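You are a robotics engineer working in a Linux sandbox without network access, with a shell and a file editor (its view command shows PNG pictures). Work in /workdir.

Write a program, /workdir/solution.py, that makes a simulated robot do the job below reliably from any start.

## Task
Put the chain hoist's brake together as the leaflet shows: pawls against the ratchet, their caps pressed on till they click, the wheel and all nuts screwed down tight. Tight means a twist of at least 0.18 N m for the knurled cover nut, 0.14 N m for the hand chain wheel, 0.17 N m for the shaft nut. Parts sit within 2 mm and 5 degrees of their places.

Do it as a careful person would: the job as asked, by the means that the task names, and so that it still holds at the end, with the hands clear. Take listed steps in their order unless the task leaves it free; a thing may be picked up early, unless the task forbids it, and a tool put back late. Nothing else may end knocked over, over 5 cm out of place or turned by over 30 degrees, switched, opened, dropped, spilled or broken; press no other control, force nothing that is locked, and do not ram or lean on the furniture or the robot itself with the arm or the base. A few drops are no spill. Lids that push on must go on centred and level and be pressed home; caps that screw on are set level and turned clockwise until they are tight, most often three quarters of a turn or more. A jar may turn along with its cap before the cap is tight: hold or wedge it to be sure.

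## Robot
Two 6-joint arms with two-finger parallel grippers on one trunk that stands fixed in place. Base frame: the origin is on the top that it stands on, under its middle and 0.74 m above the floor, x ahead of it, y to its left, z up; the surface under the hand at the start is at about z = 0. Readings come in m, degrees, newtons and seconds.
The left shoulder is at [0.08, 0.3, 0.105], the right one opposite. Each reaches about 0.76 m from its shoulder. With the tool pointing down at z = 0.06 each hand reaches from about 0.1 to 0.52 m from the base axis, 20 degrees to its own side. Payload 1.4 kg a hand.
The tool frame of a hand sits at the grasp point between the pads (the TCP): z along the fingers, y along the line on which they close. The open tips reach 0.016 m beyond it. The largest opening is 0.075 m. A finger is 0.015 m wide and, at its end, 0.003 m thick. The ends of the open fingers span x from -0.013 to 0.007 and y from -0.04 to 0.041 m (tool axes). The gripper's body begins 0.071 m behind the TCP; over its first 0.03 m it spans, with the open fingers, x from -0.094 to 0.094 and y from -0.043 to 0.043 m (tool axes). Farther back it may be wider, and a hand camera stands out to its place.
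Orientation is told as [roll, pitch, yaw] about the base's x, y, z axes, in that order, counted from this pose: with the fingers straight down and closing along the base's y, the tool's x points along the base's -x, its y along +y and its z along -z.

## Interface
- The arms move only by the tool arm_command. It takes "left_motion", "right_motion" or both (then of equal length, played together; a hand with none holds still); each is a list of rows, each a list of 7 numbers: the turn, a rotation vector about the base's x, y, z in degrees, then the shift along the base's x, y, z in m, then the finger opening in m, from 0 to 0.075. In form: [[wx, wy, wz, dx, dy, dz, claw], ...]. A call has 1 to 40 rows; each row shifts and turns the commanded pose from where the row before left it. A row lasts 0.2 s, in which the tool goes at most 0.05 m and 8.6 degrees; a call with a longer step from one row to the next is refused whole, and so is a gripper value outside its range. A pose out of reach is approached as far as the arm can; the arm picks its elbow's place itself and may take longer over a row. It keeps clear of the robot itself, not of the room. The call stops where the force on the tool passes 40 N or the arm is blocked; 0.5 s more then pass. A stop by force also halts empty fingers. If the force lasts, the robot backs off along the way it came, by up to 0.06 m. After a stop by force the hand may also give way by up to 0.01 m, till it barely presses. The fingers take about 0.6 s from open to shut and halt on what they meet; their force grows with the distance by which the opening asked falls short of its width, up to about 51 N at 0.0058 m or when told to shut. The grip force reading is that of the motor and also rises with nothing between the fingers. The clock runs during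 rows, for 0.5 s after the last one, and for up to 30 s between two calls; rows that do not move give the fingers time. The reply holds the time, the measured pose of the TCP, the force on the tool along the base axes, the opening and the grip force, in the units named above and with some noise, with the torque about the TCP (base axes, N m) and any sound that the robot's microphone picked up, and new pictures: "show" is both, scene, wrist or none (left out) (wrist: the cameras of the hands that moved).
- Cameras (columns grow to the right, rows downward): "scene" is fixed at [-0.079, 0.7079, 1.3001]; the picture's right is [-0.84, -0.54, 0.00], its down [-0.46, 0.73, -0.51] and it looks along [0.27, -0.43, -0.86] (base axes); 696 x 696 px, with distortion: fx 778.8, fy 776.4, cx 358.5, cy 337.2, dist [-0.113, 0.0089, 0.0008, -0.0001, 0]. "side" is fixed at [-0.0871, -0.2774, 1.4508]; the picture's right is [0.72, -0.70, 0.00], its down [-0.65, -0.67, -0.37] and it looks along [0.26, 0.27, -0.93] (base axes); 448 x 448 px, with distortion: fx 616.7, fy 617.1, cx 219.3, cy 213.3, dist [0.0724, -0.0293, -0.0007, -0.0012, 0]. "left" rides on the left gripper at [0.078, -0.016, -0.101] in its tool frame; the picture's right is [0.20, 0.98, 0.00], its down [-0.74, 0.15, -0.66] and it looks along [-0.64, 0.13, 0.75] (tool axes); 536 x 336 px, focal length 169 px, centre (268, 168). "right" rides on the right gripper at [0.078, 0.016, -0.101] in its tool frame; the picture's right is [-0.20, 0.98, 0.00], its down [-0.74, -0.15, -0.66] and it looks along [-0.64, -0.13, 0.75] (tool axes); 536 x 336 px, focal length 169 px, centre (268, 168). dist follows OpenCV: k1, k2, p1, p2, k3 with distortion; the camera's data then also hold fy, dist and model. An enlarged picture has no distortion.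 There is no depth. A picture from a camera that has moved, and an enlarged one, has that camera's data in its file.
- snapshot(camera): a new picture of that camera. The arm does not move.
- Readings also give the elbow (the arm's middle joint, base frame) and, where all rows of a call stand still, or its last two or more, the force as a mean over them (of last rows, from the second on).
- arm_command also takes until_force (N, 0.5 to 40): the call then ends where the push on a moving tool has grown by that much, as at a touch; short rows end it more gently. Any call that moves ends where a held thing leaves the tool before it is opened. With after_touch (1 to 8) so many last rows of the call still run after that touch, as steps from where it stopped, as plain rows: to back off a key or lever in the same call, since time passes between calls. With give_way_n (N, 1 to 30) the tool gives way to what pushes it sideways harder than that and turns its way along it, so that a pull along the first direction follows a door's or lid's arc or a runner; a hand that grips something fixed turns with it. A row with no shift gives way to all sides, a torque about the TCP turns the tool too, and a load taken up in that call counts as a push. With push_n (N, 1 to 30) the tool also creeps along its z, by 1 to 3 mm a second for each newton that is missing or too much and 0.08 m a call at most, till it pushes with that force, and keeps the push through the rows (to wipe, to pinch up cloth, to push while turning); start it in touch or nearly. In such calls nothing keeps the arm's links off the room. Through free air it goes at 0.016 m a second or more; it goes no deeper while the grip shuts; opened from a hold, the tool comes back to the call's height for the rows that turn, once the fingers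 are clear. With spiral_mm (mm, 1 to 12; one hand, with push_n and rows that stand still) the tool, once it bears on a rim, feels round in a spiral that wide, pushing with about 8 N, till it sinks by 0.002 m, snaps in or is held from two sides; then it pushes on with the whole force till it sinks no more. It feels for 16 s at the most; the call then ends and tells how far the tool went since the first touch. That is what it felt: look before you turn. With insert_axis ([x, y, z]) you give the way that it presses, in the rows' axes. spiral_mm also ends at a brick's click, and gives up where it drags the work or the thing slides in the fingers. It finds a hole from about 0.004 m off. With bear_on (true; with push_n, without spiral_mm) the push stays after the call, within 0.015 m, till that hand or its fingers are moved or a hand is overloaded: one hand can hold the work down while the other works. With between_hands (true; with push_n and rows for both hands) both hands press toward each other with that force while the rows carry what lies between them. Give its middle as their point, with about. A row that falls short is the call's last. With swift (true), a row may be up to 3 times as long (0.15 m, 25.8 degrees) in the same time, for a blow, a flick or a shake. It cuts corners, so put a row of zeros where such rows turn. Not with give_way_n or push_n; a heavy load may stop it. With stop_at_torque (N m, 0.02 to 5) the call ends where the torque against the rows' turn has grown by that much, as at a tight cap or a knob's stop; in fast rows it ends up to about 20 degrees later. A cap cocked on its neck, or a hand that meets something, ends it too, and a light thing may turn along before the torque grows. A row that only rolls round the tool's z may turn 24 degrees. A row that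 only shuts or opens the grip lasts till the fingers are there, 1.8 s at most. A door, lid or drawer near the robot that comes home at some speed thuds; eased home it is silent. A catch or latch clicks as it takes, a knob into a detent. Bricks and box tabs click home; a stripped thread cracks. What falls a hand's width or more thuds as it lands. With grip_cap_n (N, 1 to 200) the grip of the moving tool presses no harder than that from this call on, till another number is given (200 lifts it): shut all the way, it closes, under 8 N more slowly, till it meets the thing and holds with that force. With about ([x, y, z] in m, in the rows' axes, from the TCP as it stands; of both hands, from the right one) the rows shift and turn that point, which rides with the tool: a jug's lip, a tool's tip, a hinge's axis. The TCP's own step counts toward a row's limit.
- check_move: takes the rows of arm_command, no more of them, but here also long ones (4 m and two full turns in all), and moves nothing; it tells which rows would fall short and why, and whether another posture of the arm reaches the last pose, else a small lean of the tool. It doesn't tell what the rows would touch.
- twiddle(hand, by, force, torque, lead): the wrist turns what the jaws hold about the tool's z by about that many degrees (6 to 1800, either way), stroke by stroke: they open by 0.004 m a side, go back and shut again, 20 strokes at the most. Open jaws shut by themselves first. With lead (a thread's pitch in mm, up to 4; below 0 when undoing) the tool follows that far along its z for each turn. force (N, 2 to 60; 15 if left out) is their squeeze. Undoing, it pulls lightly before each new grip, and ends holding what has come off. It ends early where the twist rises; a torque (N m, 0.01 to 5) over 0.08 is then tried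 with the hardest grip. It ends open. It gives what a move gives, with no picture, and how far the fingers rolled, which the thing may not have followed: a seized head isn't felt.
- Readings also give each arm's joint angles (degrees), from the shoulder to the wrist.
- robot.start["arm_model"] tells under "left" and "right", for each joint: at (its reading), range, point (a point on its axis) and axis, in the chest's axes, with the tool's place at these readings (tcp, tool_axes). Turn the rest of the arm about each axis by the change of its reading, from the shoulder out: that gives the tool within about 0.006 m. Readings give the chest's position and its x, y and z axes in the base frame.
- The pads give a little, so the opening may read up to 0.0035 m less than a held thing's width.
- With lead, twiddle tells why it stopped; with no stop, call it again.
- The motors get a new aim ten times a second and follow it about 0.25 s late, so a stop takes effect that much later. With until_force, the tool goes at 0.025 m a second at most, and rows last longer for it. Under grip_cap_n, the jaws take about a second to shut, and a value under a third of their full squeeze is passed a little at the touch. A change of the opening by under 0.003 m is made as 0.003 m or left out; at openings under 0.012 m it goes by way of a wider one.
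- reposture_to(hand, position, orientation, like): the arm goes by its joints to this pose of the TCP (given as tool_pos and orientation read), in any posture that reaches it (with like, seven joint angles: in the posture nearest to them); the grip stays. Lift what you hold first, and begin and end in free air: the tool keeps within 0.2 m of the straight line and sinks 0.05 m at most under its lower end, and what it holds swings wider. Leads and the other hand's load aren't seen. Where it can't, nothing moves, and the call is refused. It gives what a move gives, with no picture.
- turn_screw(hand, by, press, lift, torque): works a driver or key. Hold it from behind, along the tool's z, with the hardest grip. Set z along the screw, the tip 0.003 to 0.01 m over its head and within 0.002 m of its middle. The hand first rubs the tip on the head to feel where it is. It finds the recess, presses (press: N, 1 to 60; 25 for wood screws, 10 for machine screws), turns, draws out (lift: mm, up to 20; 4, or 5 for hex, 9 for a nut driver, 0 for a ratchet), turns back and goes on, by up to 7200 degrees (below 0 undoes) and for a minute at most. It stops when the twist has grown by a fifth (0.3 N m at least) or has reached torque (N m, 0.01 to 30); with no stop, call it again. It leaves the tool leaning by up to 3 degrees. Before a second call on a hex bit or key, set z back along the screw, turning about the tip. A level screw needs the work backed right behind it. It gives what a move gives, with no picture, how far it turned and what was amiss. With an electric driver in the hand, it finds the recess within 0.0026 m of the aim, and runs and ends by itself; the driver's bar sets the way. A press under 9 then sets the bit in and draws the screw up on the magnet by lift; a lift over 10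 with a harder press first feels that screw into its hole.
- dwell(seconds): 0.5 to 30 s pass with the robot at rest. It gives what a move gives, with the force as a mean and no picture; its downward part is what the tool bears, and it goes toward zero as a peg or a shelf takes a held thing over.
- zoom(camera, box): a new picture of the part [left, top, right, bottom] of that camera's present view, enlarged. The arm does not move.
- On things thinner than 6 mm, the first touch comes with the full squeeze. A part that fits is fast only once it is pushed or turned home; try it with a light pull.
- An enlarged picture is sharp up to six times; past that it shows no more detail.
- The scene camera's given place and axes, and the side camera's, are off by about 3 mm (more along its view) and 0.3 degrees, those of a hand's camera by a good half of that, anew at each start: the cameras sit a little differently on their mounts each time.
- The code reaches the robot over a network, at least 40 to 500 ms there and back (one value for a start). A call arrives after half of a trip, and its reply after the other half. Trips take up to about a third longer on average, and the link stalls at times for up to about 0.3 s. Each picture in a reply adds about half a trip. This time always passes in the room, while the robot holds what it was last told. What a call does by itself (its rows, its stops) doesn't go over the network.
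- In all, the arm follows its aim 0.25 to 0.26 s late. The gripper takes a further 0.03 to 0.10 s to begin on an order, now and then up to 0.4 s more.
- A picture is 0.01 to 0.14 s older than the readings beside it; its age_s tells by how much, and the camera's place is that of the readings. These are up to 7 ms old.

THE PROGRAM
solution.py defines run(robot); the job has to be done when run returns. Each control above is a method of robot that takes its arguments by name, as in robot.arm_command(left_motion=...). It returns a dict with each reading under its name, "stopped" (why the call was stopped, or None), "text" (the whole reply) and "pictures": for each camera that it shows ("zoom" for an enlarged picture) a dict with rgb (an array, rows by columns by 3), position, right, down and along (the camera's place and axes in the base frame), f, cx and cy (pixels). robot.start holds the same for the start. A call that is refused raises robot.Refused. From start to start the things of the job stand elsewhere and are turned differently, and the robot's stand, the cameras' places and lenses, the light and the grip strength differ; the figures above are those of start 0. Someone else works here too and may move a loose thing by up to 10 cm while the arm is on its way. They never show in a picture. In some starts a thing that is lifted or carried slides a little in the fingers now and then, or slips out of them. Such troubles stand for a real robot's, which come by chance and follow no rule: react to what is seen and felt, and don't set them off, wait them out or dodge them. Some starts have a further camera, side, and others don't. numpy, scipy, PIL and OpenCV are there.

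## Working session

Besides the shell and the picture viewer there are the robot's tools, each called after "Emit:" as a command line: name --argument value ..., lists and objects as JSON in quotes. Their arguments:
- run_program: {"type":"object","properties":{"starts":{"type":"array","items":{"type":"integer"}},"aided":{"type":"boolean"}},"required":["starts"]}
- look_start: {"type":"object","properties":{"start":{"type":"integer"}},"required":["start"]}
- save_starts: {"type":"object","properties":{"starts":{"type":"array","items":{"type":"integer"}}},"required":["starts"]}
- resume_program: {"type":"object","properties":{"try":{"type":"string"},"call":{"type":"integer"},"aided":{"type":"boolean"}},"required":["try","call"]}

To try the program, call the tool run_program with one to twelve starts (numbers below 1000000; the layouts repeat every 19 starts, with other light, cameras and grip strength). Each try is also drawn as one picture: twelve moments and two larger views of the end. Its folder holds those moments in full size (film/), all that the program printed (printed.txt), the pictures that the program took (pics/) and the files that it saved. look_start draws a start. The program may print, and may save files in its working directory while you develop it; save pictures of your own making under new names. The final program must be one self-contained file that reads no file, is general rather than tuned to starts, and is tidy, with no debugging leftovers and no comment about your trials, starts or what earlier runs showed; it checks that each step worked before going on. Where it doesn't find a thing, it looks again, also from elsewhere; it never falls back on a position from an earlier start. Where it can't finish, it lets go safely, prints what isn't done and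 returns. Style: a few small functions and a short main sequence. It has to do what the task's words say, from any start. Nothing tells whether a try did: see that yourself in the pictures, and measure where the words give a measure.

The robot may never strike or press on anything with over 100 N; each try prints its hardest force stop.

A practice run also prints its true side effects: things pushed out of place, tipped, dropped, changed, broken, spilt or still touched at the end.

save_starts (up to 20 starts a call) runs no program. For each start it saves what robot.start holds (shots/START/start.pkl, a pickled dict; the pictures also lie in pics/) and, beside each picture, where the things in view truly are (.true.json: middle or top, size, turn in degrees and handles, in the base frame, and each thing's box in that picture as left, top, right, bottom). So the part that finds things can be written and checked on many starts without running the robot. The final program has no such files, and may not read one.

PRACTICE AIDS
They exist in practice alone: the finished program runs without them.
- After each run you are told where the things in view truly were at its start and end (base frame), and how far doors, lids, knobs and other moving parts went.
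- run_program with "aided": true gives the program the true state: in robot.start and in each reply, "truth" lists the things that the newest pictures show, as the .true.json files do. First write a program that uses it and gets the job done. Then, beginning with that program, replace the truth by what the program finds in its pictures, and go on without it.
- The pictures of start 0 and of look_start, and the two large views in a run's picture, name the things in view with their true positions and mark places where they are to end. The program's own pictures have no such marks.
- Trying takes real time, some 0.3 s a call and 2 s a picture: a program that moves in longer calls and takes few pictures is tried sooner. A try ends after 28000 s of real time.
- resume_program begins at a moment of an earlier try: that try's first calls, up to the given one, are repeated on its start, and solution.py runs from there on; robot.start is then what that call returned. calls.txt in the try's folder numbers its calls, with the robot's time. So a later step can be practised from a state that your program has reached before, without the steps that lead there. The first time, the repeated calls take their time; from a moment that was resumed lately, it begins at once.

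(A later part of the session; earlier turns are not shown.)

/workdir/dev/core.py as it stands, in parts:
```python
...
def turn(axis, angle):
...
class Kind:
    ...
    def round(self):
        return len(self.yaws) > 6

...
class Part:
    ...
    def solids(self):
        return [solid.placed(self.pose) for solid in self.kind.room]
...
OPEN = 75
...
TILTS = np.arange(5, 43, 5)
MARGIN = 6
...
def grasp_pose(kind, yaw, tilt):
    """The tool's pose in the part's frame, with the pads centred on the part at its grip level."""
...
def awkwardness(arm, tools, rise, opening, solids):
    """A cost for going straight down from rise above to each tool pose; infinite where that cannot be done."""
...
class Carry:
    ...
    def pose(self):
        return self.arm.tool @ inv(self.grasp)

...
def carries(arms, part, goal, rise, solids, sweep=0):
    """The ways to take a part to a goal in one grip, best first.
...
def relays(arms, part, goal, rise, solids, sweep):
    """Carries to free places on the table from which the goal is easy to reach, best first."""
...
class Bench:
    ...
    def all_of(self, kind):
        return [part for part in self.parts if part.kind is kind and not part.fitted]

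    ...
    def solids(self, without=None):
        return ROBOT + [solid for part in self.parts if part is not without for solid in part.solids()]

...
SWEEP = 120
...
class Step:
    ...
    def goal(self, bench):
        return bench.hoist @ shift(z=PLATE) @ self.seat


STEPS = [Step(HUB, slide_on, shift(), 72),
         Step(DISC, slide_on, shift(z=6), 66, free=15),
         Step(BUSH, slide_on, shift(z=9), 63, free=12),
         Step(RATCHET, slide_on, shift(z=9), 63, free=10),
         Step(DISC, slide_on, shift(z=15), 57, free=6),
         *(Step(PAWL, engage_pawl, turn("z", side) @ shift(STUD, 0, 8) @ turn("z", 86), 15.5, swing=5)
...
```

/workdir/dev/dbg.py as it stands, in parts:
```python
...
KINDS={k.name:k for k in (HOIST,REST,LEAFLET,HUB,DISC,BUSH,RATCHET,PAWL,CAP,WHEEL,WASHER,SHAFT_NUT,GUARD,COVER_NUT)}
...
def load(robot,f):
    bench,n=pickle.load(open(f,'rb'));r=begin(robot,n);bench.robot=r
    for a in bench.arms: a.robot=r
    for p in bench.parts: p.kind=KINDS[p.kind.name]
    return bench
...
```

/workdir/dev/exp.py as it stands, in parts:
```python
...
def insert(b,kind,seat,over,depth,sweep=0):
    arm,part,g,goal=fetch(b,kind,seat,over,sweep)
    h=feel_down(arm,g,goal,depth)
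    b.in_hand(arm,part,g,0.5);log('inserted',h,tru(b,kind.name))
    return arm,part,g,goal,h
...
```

Emit:
run_program --starts '[0,1,2,3,5,7,8,10,13,16,18,14]' --aided true

```text
start 0: the program ran to its end; ended at 1531 s after 1763 calls; force stops 3, the hardest at 44 N; side effects: none; picture: runs/031_start0/film.png
truly, at the start (base frame, m): brake hub middle [0.356, 0.449, 0.03], turned -123.0 degrees; friction disc middle [0.433, 0.403, 0.023], turned -123.0 degrees; friction disc middle [0.387, 0.331, 0.023], turned -123.0 degrees; bronze bush middle [0.313, 0.382, 0.024], turned -123.0 degrees; ratchet ring middle [0.338, 0.256, 0.024], turned -123.0 degrees; check washer middle [0.272, 0.32, 0.023], turned -123.0 degrees; pawl middle [0.218, -0.125, 0.004], turned -79.0 degrees; pawl middle [0.311, -0.098, 0.004], turned -75.0 degrees; wheel guard middle [0.45, -0.26, 0.009], turned 173.0 degrees; pawl cap middle [0.317, -0.181, 0.006], turned -78.0 degrees; knurled cover nut middle [0.382, -0.164, 0.007], turned -86.0 degrees; pawl cap middle [0.127, -0.219, 0.006], turned 119.0 degrees; knurled cover nut middle [0.279, -0.396, 0.007], turned 31.0 degrees; hand chain wheel middle [0.499, -0.104, 0.02], turned -2.0 degrees; shaft nut middle [0.1, -0.002, 0.006], turned -113.0 degrees; brake parts rest middle [0.348, 0.354, 0.011], turned -123.0 degrees
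truly, at the end (base frame, m): brake hub middle [0.36, 0.05, 0.094], turned 168.0 degrees; friction disc middle [0.361, 0.05, 0.102], turned 178.0 degrees; ratchet ring middle [0.361, 0.051, 0.097], turned 172.0 degrees; check washer middle [0.272, 0.32, 0.023], turned -123.0 degrees; pawl middle [0.322, 0.044, 0.097], turned -82.0 degrees; pawl middle [0.398, 0.057, 0.097], turned 90.0 degrees; wheel guard middle [0.45, -0.26, 0.009], turned 173.0 degrees; pawl cap middle [0.407, 0.05, 0.107], turned -61.0 degrees; knurled cover nut middle [0.382, -0.164, 0.007], turned -86.0 degrees; pawl cap middle [0.313, 0.05, 0.109], turned -148.0 degrees; knurled cover nut middle [0.279, -0.396, 0.007], turned 31.0 degrees; hand chain wheel middle [0.499, -0.104, 0.02], turned -2.0 degrees; shaft nut middle [0.1, -0.002, 0.006], turned -113.0 degrees; chalk flask middle [0.1, -0.98, 0.051], turned -90.0 degrees; brake parts rest middle [0.348, 0.354, 0.011], turned -123.0 degrees
Mishap: the pawl does not sit right.
Mishap: the pawl is not in the hand.
Mishap: the pawl cap does not click.
Mishap: there is no way to grip the pawl cap.
Mishap: there is no way to grip the pawl cap.
Mishap: there is no way to grip the pawl cap.
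Mishap: there is no way to grip the pawl cap.
Mishap: there is no way to grip the pawl cap.
Mishap: there is no way to grip the pawl cap.
Mishap: the pawl cap is not where it was.
Stopped: the pawl cap could not be fitted. Not fitted: pawl cap, hand chain wheel, check washer, shaft nut, wheel guard, knurled cover nut, knurled cover nut.

start 1: the program ran to its end; ended at 328 s after 299 calls; force stops 0; side effects: none; picture: runs/031_start1/film.png
truly, at the start (base frame, m): brake hub middle [0.187, 0.467, 0.03], turned -81.0 degrees; friction disc middle [0.276, 0.485, 0.023], turned -81.0 degrees; friction disc middle [0.29, 0.4, 0.023], turned -81.0 degrees; bronze bush middle [0.201, 0.389, 0.024], turned -81.0 degrees; ratchet ring middle [0.305, 0.313, 0.024], turned -81.0 degrees; check washer middle [0.213, 0.315, 0.023], turned -81.0 degrees; pawl middle [0.215, 0.072, 0.004], turned -118.0 degrees; pawl middle [0.21, -0.046, 0.004], turned -68.0 degrees; wheel guard middle [0.57, -0.104, 0.009], turned -80.0 degrees; pawl cap middle [0.165, -0.077, 0.006], turned 2.0 degrees; knurled cover nut middle [0.276, -0.206, 0.007], turned 167.0 degrees; pawl cap middle [0.195, -0.188, 0.006], turned 109.0 degrees; knurled cover nut middle [0.366, -0.233, 0.007], turned -144.0 degrees; hand chain wheel middle [0.347, -0.082, 0.02], turned -99.0 degrees; shaft nut middle [0.23, 0.197, 0.006], turned -146.0 degrees; brake parts rest middle [0.246, 0.391, 0.011], turned -81.0 degrees
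truly, at the end (base frame, m): brake hub middle [0.36, 0.15, 0.094], turned -123.0 degrees; friction disc middle [0.36, 0.15, 0.093], turned -153.0 degrees; friction disc middle [0.36, 0.149, 0.102], turned -164.0 degrees; bronze bush middle [0.36, 0.149, 0.097], turned 162.0 degrees; ratchet ring middle [0.36, 0.149, 0.097], turned -58.0 degrees; check washer middle [0.213, 0.315, 0.023], turned -81.0 degrees; pawl middle [0.215, 0.072, 0.004], turned -118.0 degrees; pawl middle [0.21, -0.046, 0.004], turned -68.0 degrees; wheel guard middle [0.57, -0.104, 0.009], turned -80.0 degrees; pawl cap middle [0.165, -0.077, 0.006], turned 2.0 degrees; knurled cover nut middle [0.276, -0.206, 0.007], turned 167.0 degrees; pawl cap middle [0.195, -0.188, 0.006], turned 109.0 degrees; knurled cover nut middle [0.366, -0.233, 0.007], turned -144.0 degrees; hand chain wheel middle [0.347, -0.082, 0.02], turned -99.0 degrees; shaft nut middle [0.23, 0.197, 0.006], turned -146.0 degrees; chalk flask middle [0.1, -0.88, 0.051], turned -90.0 degrees
Mishap: there is no way to grip the pawl.
Mishap: there is no way to grip the pawl.
Mishap: there is no way to grip the pawl.
Mishap: there is no way to grip the pawl.
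Mishap: there is no way to grip the pawl.
Mishap: there is no way to grip the pawl.
Mishap: there is no way to grip the pawl.
Mishap: there is no way to grip the pawl.
Stopped: the pawl could not be fitted. Not fitted: pawl, pawl, pawl cap, pawl cap, hand chain wheel, check washer, shaft nut, wheel guard, knurled cover nut, knurled cover nut.

start 2: the program ran to its end; ended at 1306 s after 835 calls; force stops 0; side effects: none; picture: runs/031_start2/film.png
truly, at the start (base frame, m): brake hub middle [0.204, 0.489, 0.03], turned -83.0 degrees; friction disc middle [0.293, 0.503, 0.023], turned -83.0 degrees; friction disc middle [0.304, 0.418, 0.023], turned -83.0 degrees; bronze bush middle [0.215, 0.41, 0.024], turned -83.0 degrees; ratchet ring middle [0.316, 0.33, 0.024], turned -83.0 degrees; check washer middle [0.224, 0.335, 0.023], turned -83.0 degrees; pawl middle [0.204, 0.047, 0.004], turned -124.0 degrees; pawl middle [0.23, -0.057, 0.004], turned -60.0 degrees; wheel guard middle [0.582, -0.061, 0.009], turned 106.0 degrees; pawl cap middle [0.21, -0.185, 0.006], turned -3.0 degrees; knurled cover nut middle [0.303, -0.204, 0.007], turned -97.0 degrees; pawl cap middle [0.196, -0.123, 0.006], turned 153.0 degrees; knurled cover nut middle [0.459, -0.119, 0.007], turned 0.0 degrees; hand chain wheel middle [0.356, -0.064, 0.02], turned -5.0 degrees; shaft nut middle [0.168, -0.015, 0.006], turned -19.0 degrees; brake parts rest middle [0.26, 0.41, 0.011], turned -83.0 degrees
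truly, at the end (base frame, m): brake hub middle [0.36, 0.15, 0.094], turned -176.0 degrees; friction disc middle [0.36, 0.151, 0.093], turned -148.0 degrees; friction disc middle [0.36, 0.151, 0.102], turned -154.0 degrees; bronze bush middle [0.361, 0.151, 0.097], turned -179.0 degrees; ratchet ring middle [0.361, 0.151, 0.097], turned -142.0 degrees; check washer middle [0.36, 0.149, 0.146], turned 173.0 degrees; pawl middle [0.319, 0.141, 0.097], turned -104.0 degrees; pawl middle [0.398, 0.157, 0.097], turned 92.0 degrees; wheel guard middle [0.582, -0.061, 0.009], turned 106.0 degrees; pawl cap middle [0.313, 0.15, 0.107], turned 26.0 degrees; knurled cover nut middle [0.303, -0.204, 0.007], turned -97.0 degrees; pawl cap middle [0.407, 0.15, 0.107], turned -173.0 degrees; knurled cover nut middle [0.459, -0.119, 0.007], turned 0.0 degrees; hand chain wheel middle [0.36, 0.15, 0.123], turned 60.0 degrees; shaft nut middle [0.36, 0.15, 0.153], turned 84.0 degrees; chalk flask middle [0.1, -0.88, 0.051], turned -90.0 degrees
Mishap: the pawl does not sit right.
Mishap: the pawl does not sit right.
Mishap: the hand chain wheel is not on its thread.
Mishap: there is no way to grip the wheel guard.
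Mishap: there is no way to grip the wheel guard.
Mishap: there is no way to grip the wheel guard.
Mishap: there is no way to grip the wheel guard.
Mishap: there is no way to grip the wheel guard.
Mishap: there is no way to grip the wheel guard.
Mishap: there is no way to grip the wheel guard.
Mishap: there is no way to grip the wheel guard.
Stopped: the wheel guard could not be fitted. Not fitted: wheel guard, knurled cover nut, knurled cover nut.

start 3: the program ran to its end; ended at 2068 s after 2236 calls; force stops 0; side effects: none; picture: runs/031_start3/film.png
truly, at the start (base frame, m): brake hub middle [0.268, 0.466, 0.03], turned -101.0 degrees; friction disc middle [0.357, 0.453, 0.023], turned -101.0 degrees; friction disc middle [0.342, 0.368, 0.023], turned -101.0 degrees; bronze bush middle [0.254, 0.388, 0.024], turned -101.0 degrees; ratchet ring middle [0.325, 0.281, 0.024], turned -101.0 degrees; check washer middle [0.24, 0.314, 0.023], turned -101.0 degrees; pawl middle [0.147, -0.037, 0.004], turned -86.0 degrees; pawl middle [0.082, -0.034, 0.004], turned -80.0 degrees; wheel guard middle [0.196, -0.353, 0.009], turned 74.0 degrees; pawl cap middle [0.029, -0.094, 0.006], turned 60.0 degrees; knurled cover nut middle [0.194, -0.219, 0.007], turned -106.0 degrees; pawl cap middle [-0.007, -0.181, 0.006], turned -177.0 degrees; knurled cover nut middle [0.367, -0.226, 0.007], turned 18.0 degrees; hand chain wheel middle [0.368, -0.072, 0.02], turned 166.0 degrees; shaft nut middle [0.152, 0.034, 0.006], turned 126.0 degrees; brake parts rest middle [0.297, 0.374, 0.011], turned -101.0 degrees
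truly, at the end (base frame, m): brake hub middle [0.31, 0.1, 0.094], turned -176.0 degrees; friction disc middle [0.309, 0.1, 0.102], turned -172.0 degrees; ratchet ring middle [0.31, 0.098, 0.097], turned -179.0 degrees; check washer middle [0.24, 0.314, 0.023], turned -101.0 degrees; pawl middle [0.349, 0.107, 0.097], turned 89.0 degrees; pawl middle [0.272, 0.093, 0.097], turned -89.0 degrees; wheel guard middle [0.196, -0.353, 0.009], turned 74.0 degrees; pawl cap middle [0.357, 0.1, 0.107], turned -159.0 degrees; knurled cover nut middle [0.194, -0.219, 0.007], turned -106.0 degrees; pawl cap middle [-0.057, -0.148, 0.007], turned 9.0 degrees; knurled cover nut middle [0.367, -0.226, 0.007], turned 18.0 degrees; hand chain wheel middle [0.368, -0.072, 0.02], turned 166.0 degrees; shaft nut middle [0.152, 0.034, 0.006], turned 126.0 degrees; chalk flask middle [0.05, -0.93, 0.051], turned -90.0 degrees; brake parts rest middle [0.297, 0.375, 0.011], turned -101.0 degrees; pocket tape middle [0.05, -1.005, 0.015], turned -90.0 degrees
Mishap: the pawl does not sit right.
Mishap: the pawl cap does not click.
Mishap: the pawl cap is not where it was.
Mishap: the pawl cap is not where it was.
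Mishap: the pawl cap is not where it was.
Mishap: the pawl cap is not where it was.
Mishap: the pawl cap is not where it was.
Mishap: there is no free path for the left arm.
Mishap: the pawl cap is not where it was.
Mishap: there is no free path for the left arm.
Stopped: the pawl cap could not be fitted. Not fitted: pawl cap, hand chain wheel, check washer, shaft nut, wheel guard, knurled cover nut, knurled cover nut.

start 5: the program ran to its end; ended at 2015 s after 1791 calls; force stops 0; side effects: none; picture: runs/031_start5/film.png
truly, at the start (base frame, m): brake hub middle [0.338, 0.421, 0.03], turned -94.0 degrees; friction disc middle [0.428, 0.418, 0.023], turned -94.0 degrees; friction disc middle [0.422, 0.332, 0.023], turned -94.0 degrees; bronze bush middle [0.332, 0.341, 0.024], turned -94.0 degrees; ratchet ring middle [0.416, 0.243, 0.024], turned -94.0 degrees; check washer middle [0.327, 0.266, 0.023], turned -94.0 degrees; pawl middle [0.2, -0.046, 0.004], turned -63.0 degrees; pawl middle [0.367, -0.109, 0.004], turned -116.0 degrees; wheel guard middle [0.594, -0.266, 0.009], turned -3.0 degrees; pawl cap middle [0.155, -0.237, 0.006], turned -164.0 degrees; knurled cover nut middle [0.307, -0.248, 0.007], turned 11.0 degrees; pawl cap middle [0.227, -0.192, 0.006], turned 2.0 degrees; knurled cover nut middle [0.202, -0.362, 0.007], turned 164.0 degrees; hand chain wheel middle [0.492, -0.053, 0.02], turned -126.0 degrees; shaft nut middle [0.179, -0.108, 0.006], turned -47.0 degrees; brake parts rest middle [0.377, 0.333, 0.011], turned -94.0 degrees
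truly, at the end (base frame, m): brake hub middle [0.36, 0.05, 0.094], turned -166.0 degrees; friction disc middle [0.36, 0.05, 0.093], turned 176.0 degrees; friction disc middle [0.36, 0.049, 0.102], turned -170.0 degrees; ratchet ring middle [0.36, 0.049, 0.097], turned -98.0 degrees; check washer middle [0.327, 0.266, 0.023], turned -94.0 degrees; pawl middle [0.321, 0.042, 0.097], turned -95.0 degrees; wheel guard middle [0.594, -0.266, 0.009], turned -3.0 degrees; pawl cap middle [0.313, 0.05, 0.107], turned -149.0 degrees; knurled cover nut middle [0.307, -0.248, 0.007], turned 11.0 degrees; knurled cover nut middle [0.202, -0.362, 0.007], turned 164.0 degrees; hand chain wheel middle [0.36, 0.05, 0.135], turned -64.0 degrees; shaft nut middle [0.179, -0.108, 0.006], turned -47.0 degrees; chalk flask middle [0.1, -0.98, 0.051], turned -90.0 degrees; brake parts rest middle [0.377, 0.333, 0.011], turned -94.0 degrees; pocket tape middle [0.1, -1.055, 0.015], turned -90.0 degrees
Mishap: the pawl does not sit right.
Mishap: the pawl does not sit right.
Mishap: the hand chain wheel came out of the hand.
Mishap: there is no way to grip the hand chain wheel.
Mishap: there is no way to grip the hand chain wheel.
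Mishap: there is no way to grip the hand chain wheel.
Mishap: there is no way to grip the hand chain wheel.
Mishap: there is no way to grip the hand chain wheel.
Mishap: there is no way to grip the hand chain wheel.
Mishap: there is no way to grip the hand chain wheel.
Stopped: the hand chain wheel could not be fitted. Not fitted: hand chain wheel, check washer, shaft nut, wheel guard, knurled cover nut, knurled cover nut.

start 7: the program ran to its end; ended at 731 s after 623 calls; force stops 0; side effects: none; picture: runs/031_start7/film.png
truly, at the start (base frame, m): brake hub middle [0.174, 0.207, 0.03], turned -94.0 degrees; friction disc middle [0.264, 0.204, 0.023], turned -94.0 degrees; friction disc middle [0.258, 0.118, 0.023], turned -94.0 degrees; bronze bush middle [0.169, 0.127, 0.024], turned -94.0 degrees; ratchet ring middle [0.252, 0.029, 0.024], turned -94.0 degrees; check washer middle [0.164, 0.052, 0.023], turned -94.0 degrees; pawl middle [0.266, -0.306, 0.004], turned -73.0 degrees; pawl middle [0.356, -0.318, 0.004], turned -59.0 degrees; wheel guard middle [0.518, -0.543, 0.009], turned -135.0 degrees; pawl cap middle [0.235, -0.369, 0.006], turned -98.0 degrees; knurled cover nut middle [0.347, -0.536, 0.007], turned 175.0 degrees; pawl cap middle [0.288, -0.584, 0.006], turned -31.0 degrees; knurled cover nut middle [0.373, -0.427, 0.007], turned 75.0 degrees; hand chain wheel middle [0.515, -0.339, 0.02], turned 79.0 degrees; shaft nut middle [0.154, -0.302, 0.006], turned 66.0 degrees; brake parts rest middle [0.213, 0.119, 0.011], turned -94.0 degrees
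truly, at the end (base frame, m): brake hub middle [0.36, -0.15, 0.094], turned -131.0 degrees; friction disc middle [0.36, -0.149, 0.102], turned -148.0 degrees; ratchet ring middle [0.36, -0.149, 0.097], turned -139.0 degrees; check washer middle [0.36, -0.15, 0.146], turned -139.0 degrees; pawl middle [0.322, -0.157, 0.097], turned -90.0 degrees; pawl middle [0.398, -0.143, 0.097], turned 89.0 degrees; wheel guard middle [0.518, -0.543, 0.009], turned -135.0 degrees; pawl cap middle [0.313, -0.15, 0.107], turned -93.0 degrees; knurled cover nut middle [0.347, -0.536, 0.007], turned 175.0 degrees; pawl cap middle [0.407, -0.15, 0.107], turned -10.0 degrees; knurled cover nut middle [0.373, -0.427, 0.007], turned 75.0 degrees; hand chain wheel middle [0.36, -0.15, 0.123], turned -180.0 degrees; shaft nut middle [0.154, -0.302, 0.006], turned 66.0 degrees; packing block middle [0.24, 0.915, 0.018], turned -90.0 degrees
Mishap: the pawl cap is not where it was.
Mishap: there is no way to grip the shaft nut.
Mishap: there is no way to grip the shaft nut.
Mishap: there is no way to grip the shaft nut.
Mishap: there is no way to grip the shaft nut.
Mishap: there is no way to grip the shaft nut.
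Mishap: there is no way to grip the shaft nut.
Mishap: there is no way to grip the shaft nut.
Mishap: there is no way to grip the shaft nut.
Stopped: the shaft nut could not be fitted. Not fitted: shaft nut, wheel guard, knurled cover nut, knurled cover nut.

start 8: the program ran to its end; ended at 1715 s after 1083 calls; force stops 0; side effects: none; picture: runs/031_start8/film.png
truly, at the start (base frame, m): brake hub middle [0.248, 0.286, 0.03], turned -73.0 degrees; friction disc middle [0.333, 0.316, 0.023], turned -73.0 degrees; friction disc middle [0.359, 0.234, 0.023], turned -73.0 degrees; bronze bush middle [0.272, 0.21, 0.024], turned -73.0 degrees; ratchet ring middle [0.386, 0.149, 0.024], turned -73.0 degrees; check washer middle [0.295, 0.138, 0.023], turned -73.0 degrees; pawl middle [0.282, -0.266, 0.004], turned -79.0 degrees; pawl middle [0.212, -0.298, 0.004], turned -122.0 degrees; wheel guard middle [0.512, -0.542, 0.009], turned -49.0 degrees; pawl cap middle [0.198, -0.378, 0.006], turned 35.0 degrees; knurled cover nut middle [0.314, -0.35, 0.007], turned 78.0 degrees; pawl cap middle [0.236, -0.422, 0.006], turned -2.0 degrees; knurled cover nut middle [0.244, -0.516, 0.007], turned -9.0 degrees; hand chain wheel middle [0.429, -0.266, 0.02], turned 155.0 degrees; shaft nut middle [0.173, -0.204, 0.006], turned 132.0 degrees; brake parts rest middle [0.317, 0.218, 0.011], turned -73.0 degrees
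truly, at the end (base frame, m): brake hub middle [0.36, -0.1, 0.094], turned -59.0 degrees; friction disc middle [0.36, -0.1, 0.102], turned -96.0 degrees; friction disc middle [0.36, -0.101, 0.093], turned -117.0 degrees; bronze bush middle [0.361, -0.1, 0.097], turned -107.0 degrees; ratchet ring middle [0.361, -0.1, 0.097], turned -121.0 degrees; check washer middle [0.36, -0.1, 0.146], turned -111.0 degrees; pawl middle [0.398, -0.093, 0.097], turned 89.0 degrees; pawl middle [0.321, -0.107, 0.097], turned -90.0 degrees; wheel guard middle [0.36, -0.099, 0.156], turned 90.0 degrees; pawl cap middle [0.313, -0.1, 0.107], turned 30.0 degrees; knurled cover nut middle [0.36, -0.17, 0.171], turned 146.0 degrees; pawl cap middle [0.407, -0.1, 0.107], turned 22.0 degrees; knurled cover nut middle [0.36, -0.03, 0.171], turned 146.0 degrees; hand chain wheel middle [0.36, -0.1, 0.123], turned -120.0 degrees; shaft nut middle [0.36, -0.1, 0.153], turned 143.0 degrees
Mishap: the pawl does not sit right.

start 10: the program ran to its end; ended at 427 s after 367 calls; force stops 0; side effects: none; picture: runs/031_start10/film.png
truly, at the start (base frame, m): brake hub middle [0.45, 0.483, 0.03], turned -126.0 degrees; friction disc middle [0.525, 0.433, 0.023], turned -126.0 degrees; friction disc middle [0.474, 0.363, 0.023], turned -126.0 degrees; bronze bush middle [0.403, 0.419, 0.024], turned -126.0 degrees; ratchet ring middle [0.422, 0.291, 0.024], turned -126.0 degrees; check washer middle [0.359, 0.358, 0.023], turned -126.0 degrees; pawl middle [0.182, 0.178, 0.004], turned -102.0 degrees; pawl middle [0.241, 0.008, 0.004], turned -149.0 degrees; wheel guard middle [0.241, -0.272, 0.009], turned -44.0 degrees; pawl cap middle [0.16, -0.023, 0.006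], turned -137.0 degrees; knurled cover nut middle [0.125, -0.054, 0.007], turned -151.0 degrees; pawl cap middle [0.065, -0.106, 0.006], turned -124.0 degrees; knurled cover nut middle [0.139, -0.157, 0.007], turned 143.0 degrees; hand chain wheel middle [0.27, -0.098, 0.02], turned -138.0 degrees; shaft nut middle [0.239, 0.223, 0.006], turned 158.0 degrees; brake parts rest middle [0.437, 0.388, 0.011], turned -126.0 degrees
truly, at the end (base frame, m): brake hub middle [0.361, 0.134, 0.094], turned 176.0 degrees; friction disc middle [0.525, 0.433, 0.023], turned -126.0 degrees; friction disc middle [0.361, 0.134, 0.093], turned -169.0 degrees; bronze bush middle [0.361, 0.135, 0.097], turned 175.0 degrees; ratchet ring middle [0.423, 0.257, 0.021], turned -128.0 degrees; check washer middle [0.359, 0.358, 0.023], turned -126.0 degrees; pawl middle [0.182, 0.178, 0.004], turned -102.0 degrees; pawl middle [0.241, 0.008, 0.004], turned -149.0 degrees; wheel guard middle [0.241, -0.272, 0.009], turned -44.0 degrees; pawl cap middle [0.16, -0.023, 0.006], turned -137.0 degrees; knurled cover nut middle [0.125, -0.054, 0.007], turned -151.0 degrees; pawl cap middle [0.065, -0.106, 0.006], turned -124.0 degrees; knurled cover nut middle [0.139, -0.157, 0.007], turned 143.0 degrees; hand chain wheel middle [0.27, -0.098, 0.02], turned -138.0 degrees; shaft nut middle [0.239, 0.223, 0.006], turned 158.0 degrees; tool holder leaflet middle [-0.255, -0.65, 0.133], turned -135.0 degrees
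Mishap: the left arm was stopped on its way: stopped in row 5 (left hand): the held thing left the tool; the commanded pose is now the measured one.
Mishap: there is no way to grip the ratchet ring.
Mishap: there is no way to grip the ratchet ring.
Mishap: there is no way to grip the ratchet ring.
Mishap: there is no way to grip the ratchet ring.
Mishap: there is no way to grip the ratchet ring.
Mishap: there is no way to grip the ratchet ring.
Mishap: there is no way to grip the ratchet ring.
Stopped: the ratchet ring could not be fitted. Not fitted: ratchet ring, friction disc, pawl, pawl, pawl cap, pawl cap, hand chain wheel, check washer, shaft nut, wheel guard, knurled cover nut, knurled cover nut.

start 13: the program ran to its end; ended at 1841 s after 1197 calls; force stops 0; side effects: none; picture: runs/031_start13/film.png
truly, at the start (base frame, m): brake hub middle [0.223, 0.337, 0.03], turned -68.0 degrees; friction disc middle [0.306, 0.373, 0.023], turned -68.0 degrees; friction disc middle [0.338, 0.293, 0.023], turned -68.0 degrees; bronze bush middle [0.253, 0.262, 0.024], turned -68.0 degrees; ratchet ring middle [0.371, 0.21, 0.024], turned -68.0 degrees; check washer middle [0.281, 0.193, 0.023], turned -68.0 degrees; pawl middle [0.18, -0.086, 0.004], turned -80.0 degrees; pawl middle [0.086, -0.156, 0.004], turned -61.0 degrees; wheel guard middle [0.458, -0.176, 0.009], turned 100.0 degrees; pawl cap middle [0.18, -0.141, 0.006], turned 50.0 degrees; knurled cover nut middle [0.252, -0.269, 0.007], turned -146.0 degrees; pawl cap middle [0.195, -0.416, 0.006], turned -77.0 degrees; knurled cover nut middle [0.321, -0.311, 0.007], turned 102.0 degrees; hand chain wheel middle [0.305, -0.178, 0.02], turned -94.0 degrees; shaft nut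 middle [0.123, -0.024, 0.006], turned -83.0 degrees; brake parts rest middle [0.297, 0.274, 0.011], turned -68.0 degrees
truly, at the end (base frame, m): friction disc middle [0.31, 0.0, 0.102], turned -98.0 degrees; friction disc middle [0.311, 0.0, 0.093], turned -99.0 degrees; bronze bush middle [0.311, 0.0, 0.097], turned -64.0 degrees; ratchet ring middle [0.311, 0.0, 0.097], turned -110.0 degrees; check washer middle [0.309, 0.0, 0.146], turned -72.0 degrees; pawl middle [0.348, 0.007, 0.097], turned 93.0 degrees; pawl middle [0.272, -0.007, 0.097], turned -88.0 degrees; wheel guard middle [0.309, 0.001, 0.156], turned 90.0 degrees; pawl cap middle [0.357, 0.0, 0.107], turned 68.0 degrees; knurled cover nut middle [0.31, 0.07, 0.171], turned -55.0 degrees; pawl cap middle [0.263, 0.0, 0.107], turned 77.0 degrees; knurled cover nut middle [0.31, -0.07, 0.171], turned -134.0 degrees; hand chain wheel middle [0.31, 0.0, 0.123], turned -140.0 degrees; shaft nut middle [0.31, 0.0, 0.153], turned 62.0 degrees; chalk flask middle [0.05, -1.03, 0.051], turned -90.0 degrees; brake parts rest middle [0.297, 0.274, 0.011], turned -68.0 degrees
Mishap: the left arm does not get to where it is sent.
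Mishap: the left arm does not get to where it is sent.
Mishap: the left arm does not get to where it is sent.
Mishap: the left arm does not get to where it is sent.
Mishap: the hand chain wheel does not go over its pin.

start 16: the program ran to its end; ended at 2109 s after 1239 calls; force stops 0; side effects: none; picture: runs/031_start16/film.png
truly, at the start (base frame, m): brake hub middle [0.257, 0.378, 0.03], turned -75.0 degrees; friction disc middle [0.343, 0.405, 0.023], turned -75.0 degrees; friction disc middle [0.365, 0.322, 0.023], turned -75.0 degrees; bronze bush middle [0.278, 0.301, 0.024], turned -75.0 degrees; ratchet ring middle [0.389, 0.236, 0.024], turned -75.0 degrees; check washer middle [0.297, 0.229, 0.023], turned -75.0 degrees; pawl middle [0.307, -0.156, 0.004], turned -63.0 degrees; pawl middle [0.357, -0.092, 0.004], turned -88.0 degrees; wheel guard middle [0.276, -0.428, 0.009], turned -164.0 degrees; pawl cap middle [0.261, -0.28, 0.006], turned 32.0 degrees; knurled cover nut middle [0.472, -0.24, 0.007], turned -142.0 degrees; pawl cap middle [0.252, -0.197, 0.006], turned -116.0 degrees; knurled cover nut middle [0.307, -0.256, 0.007], turned 152.0 degrees; hand chain wheel middle [0.449, -0.111, 0.02], turned -6.0 degrees; shaft nut middle [0.175, -0.009, 0.006], turned -78.0 degrees; brake parts rest middle [0.322, 0.308, 0.011], turned -75.0 degrees
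truly, at the end (base frame, m): brake hub middle [0.36, 0.05, 0.094], turned -106.0 degrees; friction disc middle [0.359, 0.05, 0.102], turned -172.0 degrees; friction disc middle [0.359, 0.049, 0.093], turned -97.0 degrees; bronze bush middle [0.359, 0.049, 0.097], turned -76.0 degrees; ratchet ring middle [0.359, 0.049, 0.097], turned -104.0 degrees; check washer middle [0.36, 0.05, 0.146], turned -63.0 degrees; pawl middle [0.398, 0.057, 0.097], turned 92.0 degrees; pawl middle [0.322, 0.043, 0.097], turned -88.0 degrees; wheel guard middle [0.36, 0.051, 0.156], turned -90.0 degrees; pawl cap middle [0.313, 0.05, 0.107], turned 28.0 degrees; knurled cover nut middle [0.36, -0.02, 0.171], turned -63.0 degrees; knurled cover nut middle [0.36, 0.12, 0.171], turned -105.0 degrees; hand chain wheel middle [0.36, 0.05, 0.123], turned 50.0 degrees; chalk flask middle [0.1, -0.98, 0.051], turned -90.0 degrees; brake parts rest middle [0.322, 0.308, 0.011], turned -75.0 degrees; pocket tape middle [0.1, -1.055, 0.015], turned -90.0 degrees
Mishap: the pawl does not sit right.
Mishap: the pawl does not sit right.
Mishap: the pawl is not where it was.
Mishap: the pawl lies askew in the hand.
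Mishap: the pawl is not where it was.

start 18: the program ran to its end; ended at 416 s after 323 calls; force stops 0; side effects: none; picture: runs/031_start18/film.png
truly, at the start (base frame, m): brake hub middle [0.522, 0.569, 0.03], turned -162.0 degrees; friction disc middle [0.553, 0.485, 0.023], turned -162.0 degrees; friction disc middle [0.471, 0.458, 0.023], turned -162.0 degrees; bronze bush middle [0.446, 0.544, 0.024], turned -162.0 degrees; ratchet ring middle [0.387, 0.43, 0.024], turned -162.0 degrees; check washer middle [0.375, 0.521, 0.023], turned -162.0 degrees; pawl middle [0.2, 0.244, 0.004], turned -126.0 degrees; pawl middle [0.114, 0.187, 0.004], turned -113.0 degrees; wheel guard middle [0.18, -0.148, 0.009], turned -132.0 degrees; pawl cap middle [0.07, 0.074, 0.006], turned 98.0 degrees; knurled cover nut middle [0.207, -0.008, 0.007], turned 129.0 degrees; pawl cap middle [0.002, -0.08, 0.006], turned -55.0 degrees; knurled cover nut middle [0.116, -0.017, 0.007], turned -155.0 degrees; hand chain wheel middle [0.384, 0.008, 0.02], turned -65.0 degrees; shaft nut middle [0.277, 0.368, 0.006], turned -90.0 degrees; brake parts rest middle [0.455, 0.5, 0.011], turned -162.0 degrees
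truly, at the end (base frame, m): brake hub middle [0.361, 0.205, 0.094], turned 154.0 degrees; friction disc middle [0.361, 0.204, 0.102], turned 155.0 degrees; friction disc middle [0.36, 0.205, 0.093], turned 144.0 degrees; bronze bush middle [0.361, 0.205, 0.097], turned 148.0 degrees; ratchet ring middle [0.361, 0.205, 0.097], turned 174.0 degrees; check washer middle [0.375, 0.521, 0.023], turned -162.0 degrees; pawl middle [0.393, 0.183, 0.097], turned 45.0 degrees; pawl middle [0.114, 0.187, 0.004], turned -113.0 degrees; wheel guard middle [0.18, -0.148, 0.009], turned -132.0 degrees; pawl cap middle [0.07, 0.074, 0.006], turned 98.0 degrees; knurled cover nut middle [0.207, -0.008, 0.007], turned 129.0 degrees; pawl cap middle [0.002, -0.08, 0.006], turned -55.0 degrees; knurled cover nut middle [0.116, -0.017, 0.007], turned -155.0 degrees; hand chain wheel middle [0.384, 0.008, 0.02], turned -65.0 degrees; shaft nut middle [0.277, 0.368, 0.006], turned -90.0 degrees; tool holder leaflet middle [-0.255, -0.579, 0.133], turned -135.0 degrees
Mishap: there is no way to grip the pawl.
Mishap: there is no way to grip the pawl.
Mishap: there is no way to grip the pawl.
Mishap: there is no way to grip the pawl.
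Mishap: there is no way to grip the pawl.
Mishap: there is no way to grip the pawl.
Mishap: there is no way to grip the pawl.
Mishap: there is no way to grip the pawl.
Stopped: the pawl could not be fitted. Not fitted: pawl, pawl cap, pawl cap, hand chain wheel, check washer, shaft nut, wheel guard, knurled cover nut, knurled cover nut.

start 14: the program ran to its end; ended at 1375 s after 1446 calls; force stops 0; side effects: none; picture: runs/031_start14/film.png
truly, at the start (base frame, m): brake hub middle [0.325, 0.239, 0.03], turned -109.0 degrees; friction disc middle [0.411, 0.212, 0.023], turned -109.0 degrees; friction disc middle [0.383, 0.131, 0.023], turned -109.0 degrees; bronze bush middle [0.299, 0.164, 0.024], turned -109.0 degrees; ratchet ring middle [0.353, 0.047, 0.024], turned -109.0 degrees; check washer middle [0.274, 0.093, 0.023], turned -109.0 degrees; pawl middle [0.138, -0.2, 0.004], turned -115.0 degrees; pawl middle [0.238, -0.393, 0.004], turned -84.0 degrees; wheel guard middle [0.57, -0.414, 0.009], turned 26.0 degrees; pawl cap middle [0.129, -0.459, 0.006], turned 89.0 degrees; knurled cover nut middle [0.182, -0.386, 0.007], turned 152.0 degrees; pawl cap middle [0.149, -0.54, 0.006], turned 99.0 degrees; knurled cover nut middle [0.425, -0.56, 0.007], turned -48.0 degrees; hand chain wheel middle [0.397, -0.343, 0.02], turned -106.0 degrees; shaft nut middle [0.237, -0.167, 0.006], turned 16.0 degrees; brake parts rest middle [0.339, 0.144, 0.011], turned -109.0 degrees
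truly, at the end (base frame, m): brake hub middle [0.36, -0.15, 0.094], turned -139.0 degrees; friction disc middle [0.362, -0.153, 0.104], turned 166.0 degrees; friction disc middle [0.36, -0.151, 0.093], turned -140.0 degrees; ratchet ring middle [0.362, -0.15, 0.097], turned -144.0 degrees; check washer middle [0.274, 0.093, 0.023], turned -109.0 degrees; pawl middle [0.138, -0.2, 0.004], turned -115.0 degrees; pawl middle [0.238, -0.393, 0.004], turned -84.0 degrees; wheel guard middle [0.57, -0.414, 0.009], turned 26.0 degrees; pawl cap middle [0.129, -0.459, 0.006], turned 89.0 degrees; knurled cover nut middle [0.182, -0.386, 0.007], turned 152.0 degrees; pawl cap middle [0.149, -0.54, 0.006], turned 99.0 degrees; knurled cover nut middle [0.425, -0.56, 0.007], turned -48.0 degrees; hand chain wheel middle [0.397, -0.343, 0.02], turned -106.0 degrees; shaft nut middle [0.237, -0.167, 0.006], turned 16.0 degrees; packing block middle [0.24, 0.915, 0.018], turned -90.0 degrees
Mishap: the friction disc does not sit right.
Mishap: there is no way to grip the friction disc.
Mishap: there is no way to grip the friction disc.
Mishap: there is no way to grip the friction disc.
Mishap: there is no way to grip the friction disc.
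Mishap: there is no way to grip the friction disc.
Mishap: there is no way to grip the friction disc.
Mishap: there is no way to grip the friction disc.
Stopped: the friction disc could not be fitted. Not fitted: friction disc, pawl, pawl, pawl cap, pawl cap, hand chain wheel, check washer, shaft nut, wheel guard, knurled cover nut, knurled cover nut.
```

```bash
cd /workdir/runs && for s in 1 18 7 2; do echo "== $s"; grep -A17 SURVEYED 031_start$s/dev.txt | cut -d' ' -f3- | cut -c1-100 | grep -v "disc\|bush\|hub\|washer\|ratchet"; done
```

```text
== 1
SURVEYED hoist [357.75 155.13] 0.1
    hoist [357.75 155.13   0.  ] 0
    leaflet [494.58 429.33   0.  ] 3
    parts rest [243.38 392.67   0.  ] -80
    wheel guard [563.54 -85.84   0.  ] 100 err [-6.46 18.16]
    pawl [198.51 -29.5    0.  ] -67 err [-1.08 12.62]
    pawl cap [164.2  -63.43   0.  ] -32 err [-0.8  13.57]
    knurled cover nut [ 362.91 -214.05    0.  ] -5 err [-3.09 18.95]
    knurled cover nut [ 274.34 -188.29    0.  ] -21 err [-1.66 17.71]
    shaft nut [228.46 205.6    0.  ] 34 err [-1.54  8.6 ]
    hand chain wheel [343.12 -86.31   0.  ] -99 err [-3.88 -4.31]
    pawl [196.42 -46.01   0.  ] -69 err [-3.17 -3.89]
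== 18
SURVEYED hoist [360.84 201.93] -45.0
    hoist [360.84 201.93   0.  ] -45
    leaflet [641.14 236.78   0.  ] -54
    parts rest [455.53 496.37   0.  ] -162
    wheel guard [ 182.4 -146.5    0. ] 48 err [2.4 1.5]
    hand chain wheel [384.9    6.81   0.  ] -5 err [ 0.9  -1.19]
    pawl [112.39 197.3    0.  ] -113 err [3.01 0.19]
    pawl [199.74 254.5    0.  ] -126 err [ 1.96 -0.39]
    pawl cap [73.73 75.45  0.  ] -2 err [3.73 1.45]
    pawl cap [  5.79 -77.52   0.  ] 8 err [3.79 2.48]
    knurled cover nut [118.79 -15.66   0.  ] 18 err [2.79 1.34]
    knurled cover nut [209.59  -6.93   0.  ] 24 err [2.59 1.07]
== 7
SURVEYED hoist [ 359.2  -152.54] -0.1
    leaflet [499.05  73.5    0.  ] -3
    parts rest [214.89 116.53   0.  ] -94
    hoist [ 359.2  -152.54    0.  ] 0
    wheel guard [ 521.31 -541.66    0.  ] 45 err [3.31 1.34]
    hand chain wheel [ 516.3  -338.33    0.  ] 19 err [1.3  0.67]
    pawl [ 346.92 -316.56    0.  ] -59 err [ 1.81 -0.76]
    pawl cap [ 291.34 -583.07    0.  ] 8 err [3.34 0.93]
    knurled cover nut [ 350.34 -535.15    0.  ] -10 err [3.34 0.85]
    knurled cover nut [ 374.96 -427.3     0.  ] 22 err [ 1.96 -0.3 ]
    pawl [ 254.78 -303.06    0.  ] -73 err [-1.18 -1.83]
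    pawl cap [ 286.99 -584.52    0.  ] 18 err [-1.01 -0.52]
== 2
SURVEYED hoist [361.65 150.47] 0.3
    hoist [361.65 150.47   0.  ] 0
    leaflet [577.17 327.75   0.  ] 1
    parts rest [260.99 410.44   0.  ] -82
    wheel guard [585.07 -59.18   0.  ] 106 err [3.07 1.82]
    hand chain wheel [359.62 -63.14   0.  ] -5 err [3.62 0.86]
    pawl [203.9   58.19   0.  ] -124 err [2.51 0.39]
    pawl [222.37 -54.5    0.  ] -59 err [3.22 0.1 ]
    pawl cap [ 214.17 -183.95    0.  ] 13 err [4.17 1.05]
    pawl cap [ 200.16 -122.56    0.  ] -4 err [4.16 0.44]
    shaft nut [171.33 -14.28   0.  ] -19 err [3.33 0.72]
    knurled cover nut [ 464.44 -118.2     0.  ] -5 err [5.44 0.8 ]
```

```bash
cd /workdir/runs && for s in 0 1 2 3 5 7 8 10 13 14 16 18; do echo "== $s: $(grep -c ' found ' 031_start$s/dev.txt) finds; survey at $(grep SURVEYED 031_start$s/dev.txt | cut -d' ' -f1,2) parts $(grep -A18 SURVEYED 031_start$s/dev.txt | grep -c '     ')"; done; grep -h "RELAY" 031_start*/dev.txt | cut -c1-90
```

```text
== 0: 884 finds; survey at 31 50.3 parts 18
== 1: 28 finds; survey at 42 40.9 parts 18
== 2: 22 finds; survey at 38 49.0 parts 18
== 3: 1243 finds; survey at 34 52.5 parts 18
== 5: 892 finds; survey at 27 46.4 parts 18
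== 7: 69 finds; survey at 92 96.8 parts 18
== 8: 60 finds; survey at 79 96.0 parts 18
== 10: 124 finds; survey at 33 53.3 parts 18
== 13: 16 finds; survey at 31 51.1 parts 18
== 14: 887 finds; survey at 27 44.6 parts 18
== 16: 54 finds; survey at 81 130.5 parts 18
== 18: 12 finds; survey at 27 48.9 parts 18
258 311.3 RELAY pawl right 5.9 [ 209.36 -219.5 ]
631 851.4 RELAY hand chain wheel right 6.6 [ 306.57 -149.38]
252 345.7 RELAY pawl left 5.2 [235.06 -58.66]
240 309.4 RELAY pawl right 5.1 [224.31 -45.46]
260 321.3 RELAY pawl right 5.4 [ 294.42 -105.42]
535 655.6 RELAY hand chain wheel right 6.3 [ 358.52 -153.8 ]
```

```bash
cd /workdir && grep -h " found " runs/031_start1/dev.txt | cut -c1-150 | awk '{print $1,$4,$(NF-3),$(NF-2),$(NF-1),$NF}' | head -30 | column -c 200; cat > dev/t21.py <<'EOF'
import sys;sys.path.insert(0,'/workdir/dev')
from dbg import *
import glob
def ck(run,s,k):
    b,n=pickle.load(open(f'/workdir/runs/{run:03d}_start{s}/ck_{k}.pkl','rb'))
    for p in b.parts: p.kind=KINDS[p.kind.name]
    return b
if __name__=='__main__':
  for s,k in ((1,4),(18,5),(7,10),(2,11)):
    b=ck(31,s,k);st=STEPS[k+1];goal,rise,sweep=st.goal(b),st.clear+11,SWEEP if st.pitch else 0
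    print('==',s,st.kind.name)
    for p in b.all_of(st.kind):
        w=carries(b.arms,p,goal,rise,b.solids(p),sweep);print(p.pose[:2,3],len(w),[(c.arm.side,round(c.cost,1)) for c in w[:3]])
        kind=p.kind;grasps=grasp_pose(kind,kind.yaws[None,:],TILTS[:,None])
        for a in b.arms:
            c=awkwardness(a,p.pose@grasps,30,min(OPEN,kind.width+12),b.solids(p));print('  pick',a.side,np.isfinite(c).sum(),c.min().round(1))
            goals=goal@turn('z',np.arange(0,360,kind.period or 10));c=awkwardness(a,goals[:,None,None]@(grasps if kind.period else grasps[:,:1]),rise,kind.width+(3 if sweep else 1)*MARGIN,b.solids(p))
            c=np.max([np.roll(c,k,0) for k in range(sweep//10+1)],0);print('  place',a.side,np.isfinite(c).sum(),c.min().round(1))
        w=relays(b.arms,p,goal,rise,b.solids(p),sweep);print('  relays',len(w),[(c.arm.side,round(c.cost,1)) for c in w[:3]])
EOF
OMP_NUM_THREADS=1 python3 dev/t21.py
```

```text
== 1 pawl
[198.51 -29.5 ] 0 []
  pick left 0 inf
  place left 16 1.8
  pick right 0 inf
  place right 0 inf
  relays 0 []
[196.42 -46.01] 0 []
  pick left 0 inf
  place left 16 1.8
  pick right 0 inf
  place right 0 inf
  relays 0 []
== 18 pawl
[112.39 197.3 ] 0 []
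  pick left 0 inf
  place left 36 2.5
  pick right 5 4.2
  place right 2 2.8
  relays 154 [('right', np.float64(10.5)), ('right', np.float64(10.7)), ('right', np.float64(10.7))]
== 7 shaft nut
[ 156.59 -303.87] 0 []
  pick left 0 inf
  place left 0 inf
  pick right 0 inf
  place right 8 1.8
  relays 0 []
== 2 wheel guard
[585.07 -59.18] 0 []
  pick left 0 inf
  place left 10 1.6
  pick right 0 inf
  place right 0 inf
  relays 0 []bash: column: command not found
```

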